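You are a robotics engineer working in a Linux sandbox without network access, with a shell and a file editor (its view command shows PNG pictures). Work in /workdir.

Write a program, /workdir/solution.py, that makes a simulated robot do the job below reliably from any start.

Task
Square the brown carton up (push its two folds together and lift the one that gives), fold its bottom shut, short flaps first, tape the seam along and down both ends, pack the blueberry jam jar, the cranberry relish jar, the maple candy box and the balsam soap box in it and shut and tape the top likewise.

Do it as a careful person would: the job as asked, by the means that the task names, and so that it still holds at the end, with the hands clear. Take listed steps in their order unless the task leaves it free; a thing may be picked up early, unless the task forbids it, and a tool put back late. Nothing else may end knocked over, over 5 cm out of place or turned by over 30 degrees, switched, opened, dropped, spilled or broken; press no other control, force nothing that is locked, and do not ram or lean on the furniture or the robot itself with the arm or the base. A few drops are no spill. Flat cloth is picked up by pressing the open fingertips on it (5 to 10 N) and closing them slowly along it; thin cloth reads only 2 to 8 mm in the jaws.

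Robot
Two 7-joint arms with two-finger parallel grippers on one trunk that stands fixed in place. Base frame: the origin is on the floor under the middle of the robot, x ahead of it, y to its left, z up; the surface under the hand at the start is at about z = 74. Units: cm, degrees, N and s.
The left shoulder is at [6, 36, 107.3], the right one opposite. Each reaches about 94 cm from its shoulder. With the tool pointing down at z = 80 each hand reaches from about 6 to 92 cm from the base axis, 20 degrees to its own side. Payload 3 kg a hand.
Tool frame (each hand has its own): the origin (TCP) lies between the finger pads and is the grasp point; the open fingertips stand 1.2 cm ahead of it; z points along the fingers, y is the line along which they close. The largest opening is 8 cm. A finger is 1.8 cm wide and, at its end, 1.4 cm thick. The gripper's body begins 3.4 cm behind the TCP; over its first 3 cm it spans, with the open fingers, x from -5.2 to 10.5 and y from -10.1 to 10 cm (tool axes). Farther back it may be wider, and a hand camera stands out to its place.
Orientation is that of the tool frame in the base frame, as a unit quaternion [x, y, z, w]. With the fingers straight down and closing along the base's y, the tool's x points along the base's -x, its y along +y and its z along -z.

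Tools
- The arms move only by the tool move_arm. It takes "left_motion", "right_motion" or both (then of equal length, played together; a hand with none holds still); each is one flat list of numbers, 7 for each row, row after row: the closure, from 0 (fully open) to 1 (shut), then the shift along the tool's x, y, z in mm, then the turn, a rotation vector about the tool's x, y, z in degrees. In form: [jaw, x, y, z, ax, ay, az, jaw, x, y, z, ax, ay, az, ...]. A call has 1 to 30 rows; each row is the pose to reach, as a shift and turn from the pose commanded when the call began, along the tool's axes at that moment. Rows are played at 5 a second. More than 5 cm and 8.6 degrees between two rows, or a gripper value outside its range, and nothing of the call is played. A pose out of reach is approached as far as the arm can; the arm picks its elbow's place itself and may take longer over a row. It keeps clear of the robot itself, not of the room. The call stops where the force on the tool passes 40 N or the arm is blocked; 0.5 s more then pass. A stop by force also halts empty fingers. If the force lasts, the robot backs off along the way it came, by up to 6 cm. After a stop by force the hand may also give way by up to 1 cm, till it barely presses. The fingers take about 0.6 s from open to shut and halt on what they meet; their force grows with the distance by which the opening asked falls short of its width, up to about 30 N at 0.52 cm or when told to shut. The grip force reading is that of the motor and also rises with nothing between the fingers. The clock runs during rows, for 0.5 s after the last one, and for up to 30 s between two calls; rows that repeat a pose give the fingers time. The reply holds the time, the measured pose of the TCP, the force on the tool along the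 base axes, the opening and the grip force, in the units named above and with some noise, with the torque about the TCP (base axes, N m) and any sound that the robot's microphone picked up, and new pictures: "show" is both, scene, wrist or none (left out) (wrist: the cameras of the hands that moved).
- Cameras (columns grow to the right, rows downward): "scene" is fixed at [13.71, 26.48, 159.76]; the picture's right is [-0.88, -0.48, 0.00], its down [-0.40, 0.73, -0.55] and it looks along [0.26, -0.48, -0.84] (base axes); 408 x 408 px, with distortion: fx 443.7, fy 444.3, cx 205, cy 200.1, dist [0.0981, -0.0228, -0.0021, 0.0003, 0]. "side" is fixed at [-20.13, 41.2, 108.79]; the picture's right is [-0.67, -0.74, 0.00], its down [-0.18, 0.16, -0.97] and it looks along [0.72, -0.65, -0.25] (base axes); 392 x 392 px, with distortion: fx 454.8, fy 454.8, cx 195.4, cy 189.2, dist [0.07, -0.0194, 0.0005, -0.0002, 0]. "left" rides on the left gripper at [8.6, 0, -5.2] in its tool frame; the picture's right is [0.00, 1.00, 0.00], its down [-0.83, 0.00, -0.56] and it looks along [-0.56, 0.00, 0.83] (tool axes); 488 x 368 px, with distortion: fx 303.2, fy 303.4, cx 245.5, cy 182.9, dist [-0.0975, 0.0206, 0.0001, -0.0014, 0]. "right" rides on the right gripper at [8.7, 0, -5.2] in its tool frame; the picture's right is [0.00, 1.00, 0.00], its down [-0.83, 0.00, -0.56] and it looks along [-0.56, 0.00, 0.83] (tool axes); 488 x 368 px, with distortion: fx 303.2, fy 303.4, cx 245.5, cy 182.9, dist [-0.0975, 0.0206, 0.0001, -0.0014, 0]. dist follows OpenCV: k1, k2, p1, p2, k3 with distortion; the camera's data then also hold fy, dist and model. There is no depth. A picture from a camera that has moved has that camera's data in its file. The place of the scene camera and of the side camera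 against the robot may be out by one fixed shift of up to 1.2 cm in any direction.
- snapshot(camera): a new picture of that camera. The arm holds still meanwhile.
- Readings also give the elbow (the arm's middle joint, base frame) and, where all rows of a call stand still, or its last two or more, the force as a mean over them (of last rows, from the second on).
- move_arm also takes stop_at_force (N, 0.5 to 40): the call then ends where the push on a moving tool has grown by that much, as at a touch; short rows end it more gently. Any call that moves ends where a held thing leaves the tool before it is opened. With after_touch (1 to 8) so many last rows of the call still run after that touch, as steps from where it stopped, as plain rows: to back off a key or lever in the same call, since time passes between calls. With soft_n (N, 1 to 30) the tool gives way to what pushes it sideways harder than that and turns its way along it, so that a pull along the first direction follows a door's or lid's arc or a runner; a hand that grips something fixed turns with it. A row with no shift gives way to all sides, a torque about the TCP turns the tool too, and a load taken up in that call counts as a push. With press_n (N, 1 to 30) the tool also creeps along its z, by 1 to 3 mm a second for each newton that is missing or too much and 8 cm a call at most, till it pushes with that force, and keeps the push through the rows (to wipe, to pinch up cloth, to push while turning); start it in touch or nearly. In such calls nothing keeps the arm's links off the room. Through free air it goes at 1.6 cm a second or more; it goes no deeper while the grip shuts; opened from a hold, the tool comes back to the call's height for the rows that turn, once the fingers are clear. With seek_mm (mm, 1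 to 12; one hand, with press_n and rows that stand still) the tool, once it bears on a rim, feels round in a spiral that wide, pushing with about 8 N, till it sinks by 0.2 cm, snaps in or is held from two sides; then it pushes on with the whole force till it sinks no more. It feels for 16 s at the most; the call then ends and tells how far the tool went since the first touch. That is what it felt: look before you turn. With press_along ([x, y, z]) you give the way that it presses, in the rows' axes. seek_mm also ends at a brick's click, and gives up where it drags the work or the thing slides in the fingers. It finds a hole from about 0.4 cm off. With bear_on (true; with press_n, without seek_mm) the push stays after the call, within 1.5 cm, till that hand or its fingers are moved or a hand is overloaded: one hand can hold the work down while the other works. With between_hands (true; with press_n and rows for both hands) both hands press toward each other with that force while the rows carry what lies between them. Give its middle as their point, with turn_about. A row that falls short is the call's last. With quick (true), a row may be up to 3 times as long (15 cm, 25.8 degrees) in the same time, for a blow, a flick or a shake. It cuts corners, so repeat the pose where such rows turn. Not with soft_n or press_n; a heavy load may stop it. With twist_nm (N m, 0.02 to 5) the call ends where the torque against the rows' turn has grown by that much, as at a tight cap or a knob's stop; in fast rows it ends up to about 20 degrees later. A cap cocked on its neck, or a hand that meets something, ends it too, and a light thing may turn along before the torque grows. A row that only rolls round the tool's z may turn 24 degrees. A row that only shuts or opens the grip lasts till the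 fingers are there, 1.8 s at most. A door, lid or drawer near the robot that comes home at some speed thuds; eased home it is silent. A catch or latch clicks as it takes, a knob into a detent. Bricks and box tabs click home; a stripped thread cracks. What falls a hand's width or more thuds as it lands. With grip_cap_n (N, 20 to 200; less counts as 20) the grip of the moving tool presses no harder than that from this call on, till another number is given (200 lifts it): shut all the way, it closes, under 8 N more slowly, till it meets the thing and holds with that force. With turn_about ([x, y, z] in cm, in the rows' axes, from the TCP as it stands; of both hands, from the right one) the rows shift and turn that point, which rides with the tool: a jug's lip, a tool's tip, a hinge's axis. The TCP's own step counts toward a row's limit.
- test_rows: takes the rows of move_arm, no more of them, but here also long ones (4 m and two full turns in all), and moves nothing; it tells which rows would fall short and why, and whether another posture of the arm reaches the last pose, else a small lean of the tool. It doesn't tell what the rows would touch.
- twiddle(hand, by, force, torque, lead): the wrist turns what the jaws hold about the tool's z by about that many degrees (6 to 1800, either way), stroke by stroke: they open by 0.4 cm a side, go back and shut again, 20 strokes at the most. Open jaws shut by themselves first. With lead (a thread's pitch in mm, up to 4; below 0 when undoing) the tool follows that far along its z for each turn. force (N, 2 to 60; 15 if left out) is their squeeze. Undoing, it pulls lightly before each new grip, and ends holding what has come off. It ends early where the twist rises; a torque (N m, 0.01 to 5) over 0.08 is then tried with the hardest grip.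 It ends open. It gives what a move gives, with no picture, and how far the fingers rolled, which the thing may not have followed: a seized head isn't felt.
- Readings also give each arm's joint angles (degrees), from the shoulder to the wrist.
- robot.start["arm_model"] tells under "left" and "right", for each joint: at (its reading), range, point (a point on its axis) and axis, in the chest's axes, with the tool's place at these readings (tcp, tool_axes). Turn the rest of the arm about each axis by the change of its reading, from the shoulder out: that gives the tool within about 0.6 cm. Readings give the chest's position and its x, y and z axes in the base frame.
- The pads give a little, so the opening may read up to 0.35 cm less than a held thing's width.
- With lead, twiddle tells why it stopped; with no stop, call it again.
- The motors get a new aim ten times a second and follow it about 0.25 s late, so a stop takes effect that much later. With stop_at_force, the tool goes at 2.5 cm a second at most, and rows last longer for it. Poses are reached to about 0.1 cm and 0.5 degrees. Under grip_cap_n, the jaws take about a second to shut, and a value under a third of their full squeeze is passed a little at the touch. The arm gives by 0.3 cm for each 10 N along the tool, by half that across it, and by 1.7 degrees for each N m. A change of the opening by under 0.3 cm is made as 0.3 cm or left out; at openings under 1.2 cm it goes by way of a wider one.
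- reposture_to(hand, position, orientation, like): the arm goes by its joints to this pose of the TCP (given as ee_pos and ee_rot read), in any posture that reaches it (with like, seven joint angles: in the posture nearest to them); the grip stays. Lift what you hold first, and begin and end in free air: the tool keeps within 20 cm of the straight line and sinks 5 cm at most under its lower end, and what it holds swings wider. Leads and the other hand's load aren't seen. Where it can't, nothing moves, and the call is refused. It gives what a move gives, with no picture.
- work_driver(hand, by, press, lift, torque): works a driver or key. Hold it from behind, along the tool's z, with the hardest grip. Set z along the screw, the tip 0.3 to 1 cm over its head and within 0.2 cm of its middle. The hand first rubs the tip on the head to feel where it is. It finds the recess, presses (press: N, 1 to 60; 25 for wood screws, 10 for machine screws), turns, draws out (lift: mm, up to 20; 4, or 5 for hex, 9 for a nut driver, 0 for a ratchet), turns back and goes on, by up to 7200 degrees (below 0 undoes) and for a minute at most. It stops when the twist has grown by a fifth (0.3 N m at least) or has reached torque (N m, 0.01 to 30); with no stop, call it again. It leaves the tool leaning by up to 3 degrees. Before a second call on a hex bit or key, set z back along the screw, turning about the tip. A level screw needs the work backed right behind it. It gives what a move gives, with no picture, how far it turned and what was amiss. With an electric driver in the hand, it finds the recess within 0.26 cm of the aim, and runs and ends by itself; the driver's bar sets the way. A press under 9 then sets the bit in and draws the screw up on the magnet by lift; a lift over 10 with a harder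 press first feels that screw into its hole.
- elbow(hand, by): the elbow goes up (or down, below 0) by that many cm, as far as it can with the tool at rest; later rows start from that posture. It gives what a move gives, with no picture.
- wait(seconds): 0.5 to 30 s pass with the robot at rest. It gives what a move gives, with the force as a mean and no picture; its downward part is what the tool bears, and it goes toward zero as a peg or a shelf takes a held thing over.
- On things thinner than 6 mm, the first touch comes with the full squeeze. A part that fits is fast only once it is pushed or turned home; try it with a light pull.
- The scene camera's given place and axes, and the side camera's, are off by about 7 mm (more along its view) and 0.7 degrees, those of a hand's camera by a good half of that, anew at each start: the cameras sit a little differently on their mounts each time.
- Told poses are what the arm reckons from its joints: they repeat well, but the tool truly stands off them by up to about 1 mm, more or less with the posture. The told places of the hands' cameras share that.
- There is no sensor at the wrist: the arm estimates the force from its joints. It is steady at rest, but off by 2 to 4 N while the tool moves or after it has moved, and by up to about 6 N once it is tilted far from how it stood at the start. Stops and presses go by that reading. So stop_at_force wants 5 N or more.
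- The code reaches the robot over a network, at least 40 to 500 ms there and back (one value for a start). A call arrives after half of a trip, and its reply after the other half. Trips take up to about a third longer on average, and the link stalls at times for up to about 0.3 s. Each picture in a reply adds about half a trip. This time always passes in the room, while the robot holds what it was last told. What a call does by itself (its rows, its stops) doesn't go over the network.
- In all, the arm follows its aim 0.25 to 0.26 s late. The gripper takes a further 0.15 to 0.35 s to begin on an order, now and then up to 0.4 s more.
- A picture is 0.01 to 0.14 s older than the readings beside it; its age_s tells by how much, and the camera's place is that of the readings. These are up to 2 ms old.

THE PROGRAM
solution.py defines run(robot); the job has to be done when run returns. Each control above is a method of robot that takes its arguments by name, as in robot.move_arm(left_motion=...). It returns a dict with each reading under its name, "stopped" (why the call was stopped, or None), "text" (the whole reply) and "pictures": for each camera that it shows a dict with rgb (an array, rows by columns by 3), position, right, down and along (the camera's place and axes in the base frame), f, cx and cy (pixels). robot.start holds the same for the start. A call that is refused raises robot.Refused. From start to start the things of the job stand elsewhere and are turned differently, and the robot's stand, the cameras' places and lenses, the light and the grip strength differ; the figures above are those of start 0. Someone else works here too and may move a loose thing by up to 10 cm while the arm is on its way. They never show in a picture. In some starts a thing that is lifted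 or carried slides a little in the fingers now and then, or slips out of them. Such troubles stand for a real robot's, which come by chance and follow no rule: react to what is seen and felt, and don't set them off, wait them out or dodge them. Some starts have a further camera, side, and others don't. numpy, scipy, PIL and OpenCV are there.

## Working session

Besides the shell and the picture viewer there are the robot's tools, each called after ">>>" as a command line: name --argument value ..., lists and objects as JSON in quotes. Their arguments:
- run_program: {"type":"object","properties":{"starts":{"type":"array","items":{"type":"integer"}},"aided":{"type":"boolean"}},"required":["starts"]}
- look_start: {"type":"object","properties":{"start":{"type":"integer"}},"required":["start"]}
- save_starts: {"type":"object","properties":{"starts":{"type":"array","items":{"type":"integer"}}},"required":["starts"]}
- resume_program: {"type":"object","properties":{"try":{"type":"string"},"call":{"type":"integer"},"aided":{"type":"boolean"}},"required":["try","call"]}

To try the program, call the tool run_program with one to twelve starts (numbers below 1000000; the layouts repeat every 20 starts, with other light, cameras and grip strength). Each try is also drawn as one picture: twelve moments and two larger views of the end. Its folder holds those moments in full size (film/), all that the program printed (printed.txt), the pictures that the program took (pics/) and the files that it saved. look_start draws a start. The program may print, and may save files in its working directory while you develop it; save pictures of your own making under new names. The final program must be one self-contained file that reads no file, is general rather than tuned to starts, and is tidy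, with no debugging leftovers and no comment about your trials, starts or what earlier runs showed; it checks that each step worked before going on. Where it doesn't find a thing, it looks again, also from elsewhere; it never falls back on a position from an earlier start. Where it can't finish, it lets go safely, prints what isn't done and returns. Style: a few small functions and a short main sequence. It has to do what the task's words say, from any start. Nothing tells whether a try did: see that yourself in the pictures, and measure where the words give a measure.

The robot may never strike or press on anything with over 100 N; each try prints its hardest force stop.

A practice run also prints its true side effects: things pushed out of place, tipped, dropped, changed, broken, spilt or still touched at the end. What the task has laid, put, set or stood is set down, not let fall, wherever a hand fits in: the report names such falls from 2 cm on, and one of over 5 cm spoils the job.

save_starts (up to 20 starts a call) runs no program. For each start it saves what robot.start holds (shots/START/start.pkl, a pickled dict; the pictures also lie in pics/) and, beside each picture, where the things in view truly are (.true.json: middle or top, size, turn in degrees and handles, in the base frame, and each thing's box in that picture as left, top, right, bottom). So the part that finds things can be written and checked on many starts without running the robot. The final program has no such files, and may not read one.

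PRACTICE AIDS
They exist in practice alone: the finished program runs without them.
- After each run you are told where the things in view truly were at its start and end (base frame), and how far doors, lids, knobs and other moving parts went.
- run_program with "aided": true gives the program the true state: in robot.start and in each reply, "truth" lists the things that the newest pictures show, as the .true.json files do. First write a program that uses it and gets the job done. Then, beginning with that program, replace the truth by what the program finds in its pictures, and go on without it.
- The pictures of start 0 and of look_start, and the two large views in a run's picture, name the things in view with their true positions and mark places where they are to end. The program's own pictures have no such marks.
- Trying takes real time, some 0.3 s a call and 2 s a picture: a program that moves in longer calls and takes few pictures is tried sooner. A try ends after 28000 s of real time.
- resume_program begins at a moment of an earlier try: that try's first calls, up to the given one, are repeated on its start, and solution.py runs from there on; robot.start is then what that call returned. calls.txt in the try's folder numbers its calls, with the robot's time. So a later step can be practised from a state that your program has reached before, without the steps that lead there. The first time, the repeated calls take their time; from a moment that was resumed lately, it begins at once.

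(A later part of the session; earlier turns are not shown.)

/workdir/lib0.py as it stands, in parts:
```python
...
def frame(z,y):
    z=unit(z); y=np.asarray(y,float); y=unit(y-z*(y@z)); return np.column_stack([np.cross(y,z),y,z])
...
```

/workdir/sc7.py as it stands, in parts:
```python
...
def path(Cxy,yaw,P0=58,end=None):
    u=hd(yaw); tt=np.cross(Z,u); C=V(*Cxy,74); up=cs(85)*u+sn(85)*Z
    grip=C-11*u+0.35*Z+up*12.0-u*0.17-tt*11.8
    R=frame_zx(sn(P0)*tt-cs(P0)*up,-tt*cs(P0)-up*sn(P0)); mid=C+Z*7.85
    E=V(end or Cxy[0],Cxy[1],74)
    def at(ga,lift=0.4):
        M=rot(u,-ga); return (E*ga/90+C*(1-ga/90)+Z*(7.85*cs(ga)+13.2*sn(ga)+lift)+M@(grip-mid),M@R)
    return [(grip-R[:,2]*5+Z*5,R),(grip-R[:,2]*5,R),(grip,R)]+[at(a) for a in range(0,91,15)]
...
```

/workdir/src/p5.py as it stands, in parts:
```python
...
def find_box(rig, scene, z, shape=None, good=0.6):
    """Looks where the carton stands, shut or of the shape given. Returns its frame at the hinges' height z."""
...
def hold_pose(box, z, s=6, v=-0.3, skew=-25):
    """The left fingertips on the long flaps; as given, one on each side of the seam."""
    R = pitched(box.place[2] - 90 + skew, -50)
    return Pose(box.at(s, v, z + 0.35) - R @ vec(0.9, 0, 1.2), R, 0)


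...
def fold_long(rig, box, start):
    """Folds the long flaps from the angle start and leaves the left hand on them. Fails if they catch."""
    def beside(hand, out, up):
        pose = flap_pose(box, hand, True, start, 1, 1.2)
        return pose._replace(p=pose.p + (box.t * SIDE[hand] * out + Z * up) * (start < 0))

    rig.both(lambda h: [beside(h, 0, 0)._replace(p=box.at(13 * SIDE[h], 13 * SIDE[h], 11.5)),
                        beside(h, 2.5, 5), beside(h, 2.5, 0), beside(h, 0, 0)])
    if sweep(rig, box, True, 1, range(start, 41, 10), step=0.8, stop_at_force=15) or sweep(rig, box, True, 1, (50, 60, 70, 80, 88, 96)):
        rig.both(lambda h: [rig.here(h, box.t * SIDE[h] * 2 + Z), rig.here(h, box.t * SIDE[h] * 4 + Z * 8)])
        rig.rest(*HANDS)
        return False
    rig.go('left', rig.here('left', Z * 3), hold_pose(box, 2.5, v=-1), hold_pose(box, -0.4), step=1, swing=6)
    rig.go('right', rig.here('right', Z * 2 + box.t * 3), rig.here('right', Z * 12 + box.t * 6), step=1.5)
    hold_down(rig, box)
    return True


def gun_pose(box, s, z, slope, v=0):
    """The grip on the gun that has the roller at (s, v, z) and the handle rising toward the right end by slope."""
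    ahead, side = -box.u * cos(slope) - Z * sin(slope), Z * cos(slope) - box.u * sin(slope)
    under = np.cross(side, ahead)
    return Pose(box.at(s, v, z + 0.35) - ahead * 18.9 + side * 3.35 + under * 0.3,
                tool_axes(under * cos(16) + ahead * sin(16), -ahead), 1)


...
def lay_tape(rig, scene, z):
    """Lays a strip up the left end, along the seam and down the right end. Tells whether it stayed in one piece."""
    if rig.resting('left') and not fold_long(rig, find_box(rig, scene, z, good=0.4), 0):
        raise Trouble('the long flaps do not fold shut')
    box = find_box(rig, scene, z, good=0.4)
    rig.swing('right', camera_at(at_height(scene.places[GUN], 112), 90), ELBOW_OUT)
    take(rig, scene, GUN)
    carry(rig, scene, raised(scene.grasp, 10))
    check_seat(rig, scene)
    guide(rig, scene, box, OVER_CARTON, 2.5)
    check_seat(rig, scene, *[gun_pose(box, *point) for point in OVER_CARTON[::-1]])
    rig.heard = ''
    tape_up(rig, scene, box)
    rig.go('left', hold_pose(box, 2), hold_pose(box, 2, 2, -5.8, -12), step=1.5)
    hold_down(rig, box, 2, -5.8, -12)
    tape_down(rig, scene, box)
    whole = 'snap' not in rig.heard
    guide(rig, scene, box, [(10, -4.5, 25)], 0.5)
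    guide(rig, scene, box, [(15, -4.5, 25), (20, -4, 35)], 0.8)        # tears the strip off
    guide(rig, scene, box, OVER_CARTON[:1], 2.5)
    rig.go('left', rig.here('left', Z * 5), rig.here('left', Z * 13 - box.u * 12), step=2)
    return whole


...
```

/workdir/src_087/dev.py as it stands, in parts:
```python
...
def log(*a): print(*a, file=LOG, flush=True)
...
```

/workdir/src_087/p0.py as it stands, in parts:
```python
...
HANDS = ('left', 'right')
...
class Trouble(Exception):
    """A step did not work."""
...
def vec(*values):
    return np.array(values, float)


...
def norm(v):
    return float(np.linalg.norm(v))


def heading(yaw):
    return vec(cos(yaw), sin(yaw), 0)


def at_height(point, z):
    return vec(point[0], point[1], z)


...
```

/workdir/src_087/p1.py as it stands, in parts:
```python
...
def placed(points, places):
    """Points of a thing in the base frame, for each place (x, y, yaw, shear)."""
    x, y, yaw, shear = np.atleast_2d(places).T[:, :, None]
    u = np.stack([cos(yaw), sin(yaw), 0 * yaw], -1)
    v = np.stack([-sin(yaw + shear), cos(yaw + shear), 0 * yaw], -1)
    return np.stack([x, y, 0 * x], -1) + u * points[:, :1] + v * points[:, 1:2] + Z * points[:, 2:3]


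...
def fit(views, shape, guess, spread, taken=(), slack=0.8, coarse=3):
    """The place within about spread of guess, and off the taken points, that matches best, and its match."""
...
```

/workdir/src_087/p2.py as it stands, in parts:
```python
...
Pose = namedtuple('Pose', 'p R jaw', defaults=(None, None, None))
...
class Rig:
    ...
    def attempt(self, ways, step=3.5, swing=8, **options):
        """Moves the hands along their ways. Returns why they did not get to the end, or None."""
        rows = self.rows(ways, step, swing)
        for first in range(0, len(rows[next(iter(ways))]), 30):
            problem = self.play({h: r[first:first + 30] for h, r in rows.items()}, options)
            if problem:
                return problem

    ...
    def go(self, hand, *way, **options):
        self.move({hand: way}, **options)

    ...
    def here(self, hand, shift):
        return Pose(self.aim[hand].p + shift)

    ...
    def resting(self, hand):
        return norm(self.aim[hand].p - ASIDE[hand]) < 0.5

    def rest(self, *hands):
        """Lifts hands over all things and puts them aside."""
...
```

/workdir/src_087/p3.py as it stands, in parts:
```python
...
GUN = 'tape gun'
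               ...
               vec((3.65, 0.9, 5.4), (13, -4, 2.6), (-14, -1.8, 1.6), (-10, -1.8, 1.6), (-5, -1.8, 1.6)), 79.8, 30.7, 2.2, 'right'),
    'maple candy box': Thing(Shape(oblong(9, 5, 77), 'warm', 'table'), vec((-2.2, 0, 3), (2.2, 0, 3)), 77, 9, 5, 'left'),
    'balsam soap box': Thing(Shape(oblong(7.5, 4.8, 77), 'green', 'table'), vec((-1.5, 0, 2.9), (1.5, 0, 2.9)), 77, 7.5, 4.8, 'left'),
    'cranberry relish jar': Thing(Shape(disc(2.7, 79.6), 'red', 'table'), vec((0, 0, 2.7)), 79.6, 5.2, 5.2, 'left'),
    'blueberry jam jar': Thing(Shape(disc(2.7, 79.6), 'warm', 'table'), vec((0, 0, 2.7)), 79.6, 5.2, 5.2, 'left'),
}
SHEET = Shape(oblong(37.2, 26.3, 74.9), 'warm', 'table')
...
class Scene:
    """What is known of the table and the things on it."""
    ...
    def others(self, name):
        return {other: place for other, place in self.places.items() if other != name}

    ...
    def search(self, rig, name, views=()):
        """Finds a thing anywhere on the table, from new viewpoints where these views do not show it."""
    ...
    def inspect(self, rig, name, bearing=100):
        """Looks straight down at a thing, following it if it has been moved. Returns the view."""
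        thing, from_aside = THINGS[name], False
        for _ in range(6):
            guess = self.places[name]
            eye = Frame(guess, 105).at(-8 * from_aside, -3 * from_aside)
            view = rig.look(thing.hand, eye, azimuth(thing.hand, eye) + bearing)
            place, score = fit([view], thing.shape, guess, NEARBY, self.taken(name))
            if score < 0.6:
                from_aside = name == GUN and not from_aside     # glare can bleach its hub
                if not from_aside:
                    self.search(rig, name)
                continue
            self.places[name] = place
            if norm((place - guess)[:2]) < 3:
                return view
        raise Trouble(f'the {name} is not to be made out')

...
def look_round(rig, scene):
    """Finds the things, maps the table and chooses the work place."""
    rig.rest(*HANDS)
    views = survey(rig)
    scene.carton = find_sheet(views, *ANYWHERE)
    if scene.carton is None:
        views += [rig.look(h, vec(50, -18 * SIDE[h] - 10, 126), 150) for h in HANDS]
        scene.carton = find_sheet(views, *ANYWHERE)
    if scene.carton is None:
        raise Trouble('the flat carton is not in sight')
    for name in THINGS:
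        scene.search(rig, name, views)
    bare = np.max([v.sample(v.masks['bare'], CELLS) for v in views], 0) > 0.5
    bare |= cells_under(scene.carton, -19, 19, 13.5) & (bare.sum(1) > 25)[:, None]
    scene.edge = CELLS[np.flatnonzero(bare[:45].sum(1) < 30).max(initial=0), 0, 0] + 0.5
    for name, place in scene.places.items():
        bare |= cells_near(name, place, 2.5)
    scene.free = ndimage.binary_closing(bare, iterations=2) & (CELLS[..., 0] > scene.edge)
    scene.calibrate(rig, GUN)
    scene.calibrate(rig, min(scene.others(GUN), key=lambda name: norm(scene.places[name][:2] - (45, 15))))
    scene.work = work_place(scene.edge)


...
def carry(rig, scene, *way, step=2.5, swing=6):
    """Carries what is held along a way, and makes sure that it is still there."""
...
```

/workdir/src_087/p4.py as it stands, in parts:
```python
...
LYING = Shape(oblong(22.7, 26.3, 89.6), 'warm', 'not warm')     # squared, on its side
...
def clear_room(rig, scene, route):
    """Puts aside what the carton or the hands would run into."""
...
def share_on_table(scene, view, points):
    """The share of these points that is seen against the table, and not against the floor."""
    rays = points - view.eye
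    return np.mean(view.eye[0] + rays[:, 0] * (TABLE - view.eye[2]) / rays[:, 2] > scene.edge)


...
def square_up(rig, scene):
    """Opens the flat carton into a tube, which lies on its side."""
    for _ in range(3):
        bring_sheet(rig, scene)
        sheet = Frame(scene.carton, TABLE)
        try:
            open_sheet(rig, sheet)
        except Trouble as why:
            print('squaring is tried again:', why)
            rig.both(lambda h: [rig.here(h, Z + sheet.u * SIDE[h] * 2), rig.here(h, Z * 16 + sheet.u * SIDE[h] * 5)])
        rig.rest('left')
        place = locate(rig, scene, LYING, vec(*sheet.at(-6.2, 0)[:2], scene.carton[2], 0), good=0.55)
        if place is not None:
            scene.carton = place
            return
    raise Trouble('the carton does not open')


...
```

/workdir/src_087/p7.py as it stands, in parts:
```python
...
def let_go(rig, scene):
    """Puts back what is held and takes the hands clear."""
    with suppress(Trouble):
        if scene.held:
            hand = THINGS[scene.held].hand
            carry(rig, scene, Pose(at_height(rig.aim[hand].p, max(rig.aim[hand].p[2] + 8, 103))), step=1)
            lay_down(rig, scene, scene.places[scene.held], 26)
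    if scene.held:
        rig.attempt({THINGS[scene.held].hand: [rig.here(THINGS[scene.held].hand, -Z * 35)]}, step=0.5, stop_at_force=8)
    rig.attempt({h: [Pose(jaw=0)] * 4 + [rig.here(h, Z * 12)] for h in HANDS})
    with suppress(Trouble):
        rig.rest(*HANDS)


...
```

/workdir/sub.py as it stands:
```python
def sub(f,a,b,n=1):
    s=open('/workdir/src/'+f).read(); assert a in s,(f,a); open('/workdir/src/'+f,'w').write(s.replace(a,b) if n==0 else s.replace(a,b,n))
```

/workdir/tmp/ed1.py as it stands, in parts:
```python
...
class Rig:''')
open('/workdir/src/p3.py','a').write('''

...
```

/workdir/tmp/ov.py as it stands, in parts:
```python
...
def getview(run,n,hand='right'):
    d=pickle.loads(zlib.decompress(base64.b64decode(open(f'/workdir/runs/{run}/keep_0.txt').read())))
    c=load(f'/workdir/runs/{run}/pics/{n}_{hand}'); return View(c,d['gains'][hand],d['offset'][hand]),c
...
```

```bash
cd /workdir; cat runs/089_start226/log.txt; ls runs/089_start226/pics | grep png | tr '\n' ' '
```

```text
40 babo=40 bawa=88 frbo=38 lebo=92 ribo=93 tilt 90 ([47.1, -30.2, 92.1], -117.0) L [-4.24 -7.04  4.6 ] R [4.26 8.74 2.1 ]
80 babo=74 bawa=88 frbo=74 lebo=92 ribo=93 tilt 90 ([47.1, -30.2, 92.1], -117.0) L [-5.89 -3.84  7.5 ] R [5.43 4.95 6.3 ]
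88 babo=83 bawa=88 frbo=82 lebo=92 ribo=93 tilt 90 ([47.1, -30.2, 92.1], -117.0) L [-3.89 -3.14  9.  ] R [5.92 4.87 5.6 ]
96 babo=90 bawa=88 frbo=89 lebo=92 ribo=93 tilt 90 ([47.1, -30.2, 92.1], -117.0) L [-4.1  -0.78  8.2 ] R [3.6  1.75 6.9 ]
left up babo=90 bato=3 bawa=88 frbo=58 lebo=92 ribo=93 tilt 90 ([47.1, -30.2, 92.1], -117.0) L [ 1.31 -0.79  2.  ] R [2.38 2.36 5.5 ]
left over babo=90 bawa=88 frbo=60 lebo=92 ribo=93 tilt 90 ([47.1, -30.2, 92.1], -117.0) L [-1.33 -1.14  1.6 ] R [3.02 1.34 6.4 ]
left down babo=90 bawa=88 frbo=87 lebo=92 ribo=93 tilt 90 ([47.1, -30.2, 92.1], -117.0) L [ 0.1  -0.85  9.4 ] R [2.94 0.85 5.8 ]
  r babo=88 bawa=88 frbo=85 lebo=92 ribo=93 tilt 89 ([46.7, -30.4, 92.1], -114.0) L [ 0.79 -2.18  9.4 ] R [ 0.68  2.38 -2.  ]
  r babo=90 bato=3 bawa=88 frbo=85 lebo=92 ribo=93 tilt 89 ([46.5, -30.5, 92.2], -114.0) L [ 0.83 -2.05  9.8 ] R [ 1.59  1.5  -0.7 ]
  r babo=90 bato=3 bawa=88 frbo=85 lebo=92 ribo=93 tilt 88 ([46.4, -30.5, 92.2], -114.0) L [ 1.27 -0.92  9.4 ] R [-0.18  0.36 -1.9 ]
  r babo=90 bato=3 bawa=88 frbo=85 lebo=92 ribo=93 tilt 88 ([46.4, -30.5, 92.2], -114.0) L [ 0.96 -1.42  9.8 ] R [ 0.84  0.55 -0.1 ]
  r babo=90 bato=3 bawa=88 frbo=85 lebo=92 ribo=93 tilt 88 ([46.4, -30.5, 92.2], -114.0) L [ 1.4  -0.74  9.  ] R [-0.02  1.12  0.7 ]
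right off babo=90 bato=3 bawa=88 frbo=85 lebo=92 ribo=93 tilt 88 ([46.4, -30.5, 92.2], -114.0) L [ 1.05 -1.37  9.6 ] R [ 1.73  1.01 -1.6 ]
#29 hold [-1.4  0.5 17.7]
held babo=90 bato=3 bawa=88 frbo=89 lebo=92 ribo=93 tilt 89 ([46.4, -30.5, 92.2], -114.0) L [ 0.2  -1.47 17.7 ] R [ 1.24  1.09 -1.5 ]
148_scene.png 151_scene.png 153_scene.png 155_scene.png 157_scene.png 159_scene.png 161_scene.png 163_scene.png 165_scene.png 167_scene.png 169_scene.png 171_scene.png 173_scene.png 175_scene.png 178_scene.png 
```

```bash
cd /workdir; python3 - <<'E'
from sub import sub
s=open('src/p3.py').read()
for a in ("'warm', 'table'), vec((-2.2","'green', 'table')","'red', 'table')","'warm', 'table'), vec((0, 0"):
    assert s.count(a)==1,a; s=s.replace(a,a.replace("'table'","'bare'"))
open('src/p3.py','w').write(s)
sub('p3.py',"from_aside = name == GUN and not from_aside     # glare can bleach its hub","from_aside = not from_aside         # glare can bleach its top")
sub('p3.py',"""        scene.search(rig, name, views)
    bare""","""        scene.search(rig, name, views)
        scene.inspect(rig, name)
    bare""")
sub('p5.py',"hold_pose(box, -0.4), step","hold_pose(box, -0.4, v=-0.6), step")
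sub('p5.py',"rig.go('right', rig.here('right', Z * 2 + box.t * 3), rig.here('right', Z * 12 + box.t * 6), step=1.5)","rig.go('right', *[rig.here('right', Z * up + box.t * out) for up, out in ((0.6, 0.3), (2, 3), (12, 6))], step=1.5)")
sub('p5.py',"""    if rig.resting('left') and not fold_long(rig, find_box(rig, scene, z, good=0.4), 0):
        raise Trouble('the long flaps do not fold shut')
    box = find_box(rig, scene, z, good=0.4)
""","""    box = hold_shut(rig, scene, z)
""")
sub('p5.py',"def gun_pose(",'''def hold_shut(rig, scene, z):
    """Makes sure that the left hand lies on the seam, folding the long flaps anew if not. Returns the carton's frame."""
    for _ in range(4):
        box = find_box(rig, scene, z, good=0.4)
        if norm((rig.aim['left'].p - hold_pose(box, 0).p)[:2]) < 2.2:
            return box
        rig.rest(*HANDS)
        fold_long(rig, box, 0)
    raise Trouble('the long flaps do not fold shut')


def gun_pose(''')
sub('p7.py',"            carry(rig, scene, Pose(at_height(rig.aim[hand].p, max(rig.aim[hand].p[2] + 8, 103))), step=1)\n","            rig.attempt({hand: [Pose(at_height(rig.aim[hand].p, max(rig.aim[hand].p[2] + 8, 103)))]}, step=1)\n")
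E
./mkd.sh; cd tmp; cat > ly.py <<'E'
from ov import *
import glob,re
for f in sorted(glob.glob('/workdir/runs/0[6-8]*/log.txt')):
    L=open(f).read().split('\n'); run=f.split('/')[-2]
    k=[i for i,l in enumerate(L) if 'KEEP 1' in l]
    if not k or not os.path.exists(f[:-7]+'keep_0.txt'): continue
    m=re.search(r'#(\d+) locate \[([^\]]*)\] ([\d.]+)',L[k[0]-1]); sh=[l for l in L[:k[0]] if ' sheet ' in l][-1]
    if not m: continue
    p=np.array(m[2].split(),float); ms=re.search(r'\[([^\]]*)\] (\S+)',sh); c=np.array(ms[1].split(),float); yaw=float(ms[2]); sp=vec(*(c+heading(yaw)[:2]*7.5),yaw,0)
    sc=Scene(); sc.edge=float([l for l in L if l.startswith('edge')][0].split()[1])
    for j in sorted(glob.glob(f[:-7]+'pics/*_right.json')):
        n=j.split('/')[-1][:-11]
        if int(n)<int(m[1]): continue
        v,cc=getview(run,n)
        if abs(v.eye[2]-125.6)<1.5:
            pl,s=fit([v],LYING,p,vec(1,1,3,0)); sh=share_on_table(sc,v,placed(LYING.outline,pl)[0])
            print(run,m[3],'%.2f share %.2f ratio %.2f  sheet %.2f'%(s,sh,s/max(.6,sh),fit([v],SHEET,sp,vec(3,3,10,0))[1])); break
E
python3 ly.py
```

```text
Traceback (most recent call last):
  File "/workdir/tmp/ly.py", line 7, in <module>
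    m=re.search(r'#(\d+) locate \[([^\]]*)\] ([\d.]+)',L[k[0]-1]); sh=[l for l in L[:k[0]] if ' sheet ' in l][-1]
                                                                      ~~~~~~~~~~~~~~~~~~~~~~~~~~~~~~~~~~~~~~~^^^^
IndexError: list index out of range
```

```bash
cd /workdir/tmp; sed -i "s/    if not k or not os.path.exists/    if not k or ' sheet ' not in ''.join(L) or not os.path.exists/" ly.py; python3 ly.py | sort -k7 -n | awk '{printf "%s %s/%s=%s sh%s | ", $1,$3,$5,$7,$9} NR%4==0{print ""}'
```

```text
087_start319 0.41/0.62=0.66 sh0.70 | 071_start142 0.72/1.00=0.72 sh0.46 | 079_start305 0.72/1.00=0.72 sh0.47 | 081_start304 0.72/1.00=0.72 sh0.45 | 
087_start304 0.72/1.00=0.72 sh0.45 | 087_start328 0.72/1.00=0.72 sh0.38 | 071_start104 0.74/1.00=0.74 sh0.46 | 071_start127 0.74/1.00=0.74 sh0.47 | 
079_start302 0.80/1.00=0.80 sh0.46 | 087_start320 0.81/1.00=0.81 sh0.47 | 087_start331 0.81/1.00=0.81 sh0.44 | 071_start125 0.83/1.00=0.83 sh0.46 | 
071_start129 0.84/1.00=0.84 sh0.46 | 079_start312 0.85/1.00=0.85 sh0.46 | 079_start310 0.86/1.00=0.86 sh0.45 | 081_start312 0.87/1.00=0.87 sh0.46 | 
087_start120 0.87/1.00=0.87 sh0.47 | 081_start314 0.69/0.78=0.89 sh0.47 | 087_start323 0.90/1.00=0.90 sh0.47 | 071_start111 0.94/1.00=0.94 sh0.45 | 
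071_start113 0.96/1.00=0.96 sh0.44 | 071_start136 0.96/1.00=0.96 sh0.47 | 081_start313 0.98/1.00=0.98 sh0.45 | 081_start315 0.98/1.00=0.98 sh0.45 | 
079_start313 0.99/1.00=0.99 sh0.45 | 079_start301 1.00/1.00=1.00 sh0.46 | 079_start307 1.00/1.00=1.00 sh0.45 | 081_start120 1.00/1.00=1.00 sh0.47 | 
079_start226 0.79/0.69=1.15 sh0.45 | 081_start226 0.79/0.69=1.15 sh0.45 | 081_start319 0.79/0.69=1.15 sh0.44 | 087_start226 0.81/0.69=1.18 sh0.45 | 
```

```bash
cd /workdir; python3 - <<'E'
from sub import sub
sub('p3.py',"""        scene.search(rig, name, views)
        scene.inspect(rig, name)
""","""        scene.search(rig, name, views)
""")
sub('p4.py',"""    for _ in range(6):
        clear_room(rig, scene, route)
        view_sheet""","""    for _ in range(6):
        rig.rest('right')
        for name in scene.others(GUN):
            scene.inspect(rig, name)
        clear_room(rig, scene, route)
        view_sheet""")
sub('p4.py',"""        if place is not None:
            scene.carton = place
            return
    raise Trouble('the carton does not open')""","""        still_flat = fit([rig.seen], SHEET, scene.carton, vec(3, 3, 10, 0))[1] > 0.56
        if place is not None and not still_flat:
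            scene.carton = place
            return
    raise Trouble('the carton does not open')""")
E
./mkd.sh; for f in runs/087*/log.txt; do echo $f; grep "roll (-11.85\|roll (-10.6\|roll (10, -2\|snap" $f | awk '/roll/{printf "%s ", substr($0,10,62)} /snap/{printf "[%s] ", substr($0,index($0,"heard"))} /roll \(10/{printf "\n"}' | sed 's/ F \[[^]]*\]*//g' | cut -c1-330; echo; done; grep -h contrast runs/087*/log.txt | tr -d '[]' | awk '{m=9; for(i=2;i<=NF;i++) if($i<m) m=$i; printf "%s ", m}'
```

```text
runs/087_start120/log.txt
(-11.85, -4.2, 117) 0 2.21 21.4 T 0.54 (-11.85, -4.2, 117) 0.3 2.24 20.9 T 0.55 (-10.6, -0.8, 96) 0.3 2.39 20.5 T 0.68 (10, -2, 25) 0 2.52 20.8 T -0.79 
[heard: snap] (-11.85, -4.2, 117) 0 2.24 21.4 T 0.69 (-10.6, -0.8, 96) 0 2.39 21.3 T 0.44 (10, -2, 25) 0 2.5 21.1 T -0.95 
[heard: snap] 

runs/087_start226/log.txt

runs/087_start304/log.txt
(-11.85, -4.2, 117) 0 2.18 40.2 T 0.73 (-10.6, -0.8, 96) 0 2.26 40.1 T 1.04 (10, -2, 25) 0 2.26 40.0 T -1.27 
[heard: snap] (-11.85, -4.2, 117) 0 2.18 40.2 T 0.88 (-10.6, -0.8, 96) 0 2.3 39.9 T 1.18 (10, -2, 25) 0 2.38 39.8 T -1.68 
[heard: snap, rip] [heard: snap] 

runs/087_start319/log.txt

runs/087_start320/log.txt
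(-11.85, -4.2, 117) 0 2.21 30.5 T 0.71 (-11.85, -4.2, 117) 0.3 2.21 30.8 T 1.13 (-10.6, -0.8, 96) 0.3 2.28 31.5 T 1.36 (10, -2, 25) 0 2.52 30.7 T -0.88 
[heard: snap] (-11.85, -4.2, 117) 0 2.21 30.5 T 1.09 (-10.6, -0.8, 96) 0 2.31 31.5 T 1.32 (10, -2, 25) 0 2.48 31.3 T -0.9 
[heard: snap, rip] [heard: snap] 

runs/087_start323/log.txt
(-11.85, -4.2, 117) 0 2.21 29.1 T 0.24 (-10.6, -0.8, 96) 0 2.31 29.2 T 0.46 (10, -2, 25) 0 2.51 28.9 T -1.49 
[heard: snap] (-11.85, -4.2, 117) 0 2.21 28.9 T 0.25 (-10.6, -0.8, 96) 0 2.31 28.7 T 0.54 (10, -2, 25) 0 2.48 28.6 T -1.35 
[heard: snap, rip] [heard: snap] 

runs/087_start328/log.txt
(-11.85, -4.2, 117) 0 2.18 29.1 T 0.47 (-11.85, -4.2, 117) 0.3 2.22 28.9 T 0.5 (-10.6, -0.8, 96) 0.3 2.29 29.5 T 0.77 (10, -2, 25) 0 2.52 29.1 T -1.19 
[heard: snap] (-11.85, -4.2, 117) 0 2.18 29.1 T 0.55 (-11.85, -4.2, 117) 0.3 2.22 29.5 T 0.86 (-10.6, -0.8, 96) 0.3 2.33 29.0 T 0.66 (10, -2, 25) 0 2.52 28.7 T -1.35 
[heard: snap, rip] [heard: snap] 

runs/087_start331/log.txt
(-11.85, -4.2, 117) 0 2.21 23.7 T 0.52 (-10.6, -0.8, 96) 0 2.32 24.0 T 0.71 (10, -2, 25) 0 2.53 24.6 T -1.0 
[heard: snap] (-11.85, -4.2, 117) 0 2.21 24.0 T 0.56 (-10.6, -0.8, 96) 0 2.32 23.7 T 0.57 (10, -2, 25) 0 2.51 24.0 T -1.06 
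[heard: snap, rip] [heard: snap] 

0.35 0.31 0.32 0.36 0.31 0.21 0.4 0.33 0.33 0.38 0.32 0.35 0.37 0.14 0.16 0.37 0.33 0.3 0.27 0.07 0.33 0.25 0.09 0.34 0.38 0.32 0.29 0.39 0.32 0.28 0.35 0.32 0.31 0.34 0.31 0.31 
```

```bash
cd /workdir; ls; cat mkf.sh; cat mkd.sh; wc -l src/p*.py
```

```text
bk.py
crop.py
cs.py
e1.py
e10.py
e11.py
e12.py
e13.py
e14.py
e15.py
e16.py
e17.py
e18.py
e19.py
e2.py
e20.py
e21.py
e22.py
e23.py
e24.py
e25.py
e3.py
e4.py
e5.py
e6.py
e7.py
e8.py
e9.py
eb2.py
ebase.py
k1.py
k2.py
k3.py
k4.py
kin.py
last.sh
lg.sh
lib0.py
log.txt
mk.sh
mkd.sh
mkf.sh
mkt.sh
pics
pr.sh
runs
sc.py
sc2.py
sc3.py
sc4.py
sc5.py
sc6.py
sc7.py
sc8.py
shots
solution.py
src
src_054
src_063
src_064
src_071
src_075
src_078
src_087
start0
sub.py
tmp
tools_c.py
tools_l.py
tools_m.py
tools_w.py
v1.py
v2.py
zoom.py
#!/bin/bash
# final build
cd /workdir; cat src/p[0-7].py | grep -v "^ *DEV(" > solution.py
cd tmp && python3 -c "import sys; sys.path.insert(0,'..'); import solution"; python3 -m pyflakes ../solution.py; wc -l ../solution.py; md5sum ../solution.py
#!/bin/bash
# mkd.sh [keep file]: dev build, optionally resuming after a kept step
cd /workdir; cat src/p[0-7].py src/dev.py > solution.py
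[ -n "$1" ] && echo "BLOB = '$(cat $1)'" >> solution.py
cd tmp && python3 -c "import sys; sys.path.insert(0,'..'); import solution" && python3 -m pyflakes ../solution.py 2>/dev/null | grep -v redefin
   92 src/p0.py
   97 src/p1.py
  153 src/p2.py
  401 src/p3.py
  219 src/p4.py
  259 src/p5.py
  154 src/p6.py
   40 src/p7.py
 1415 total
```

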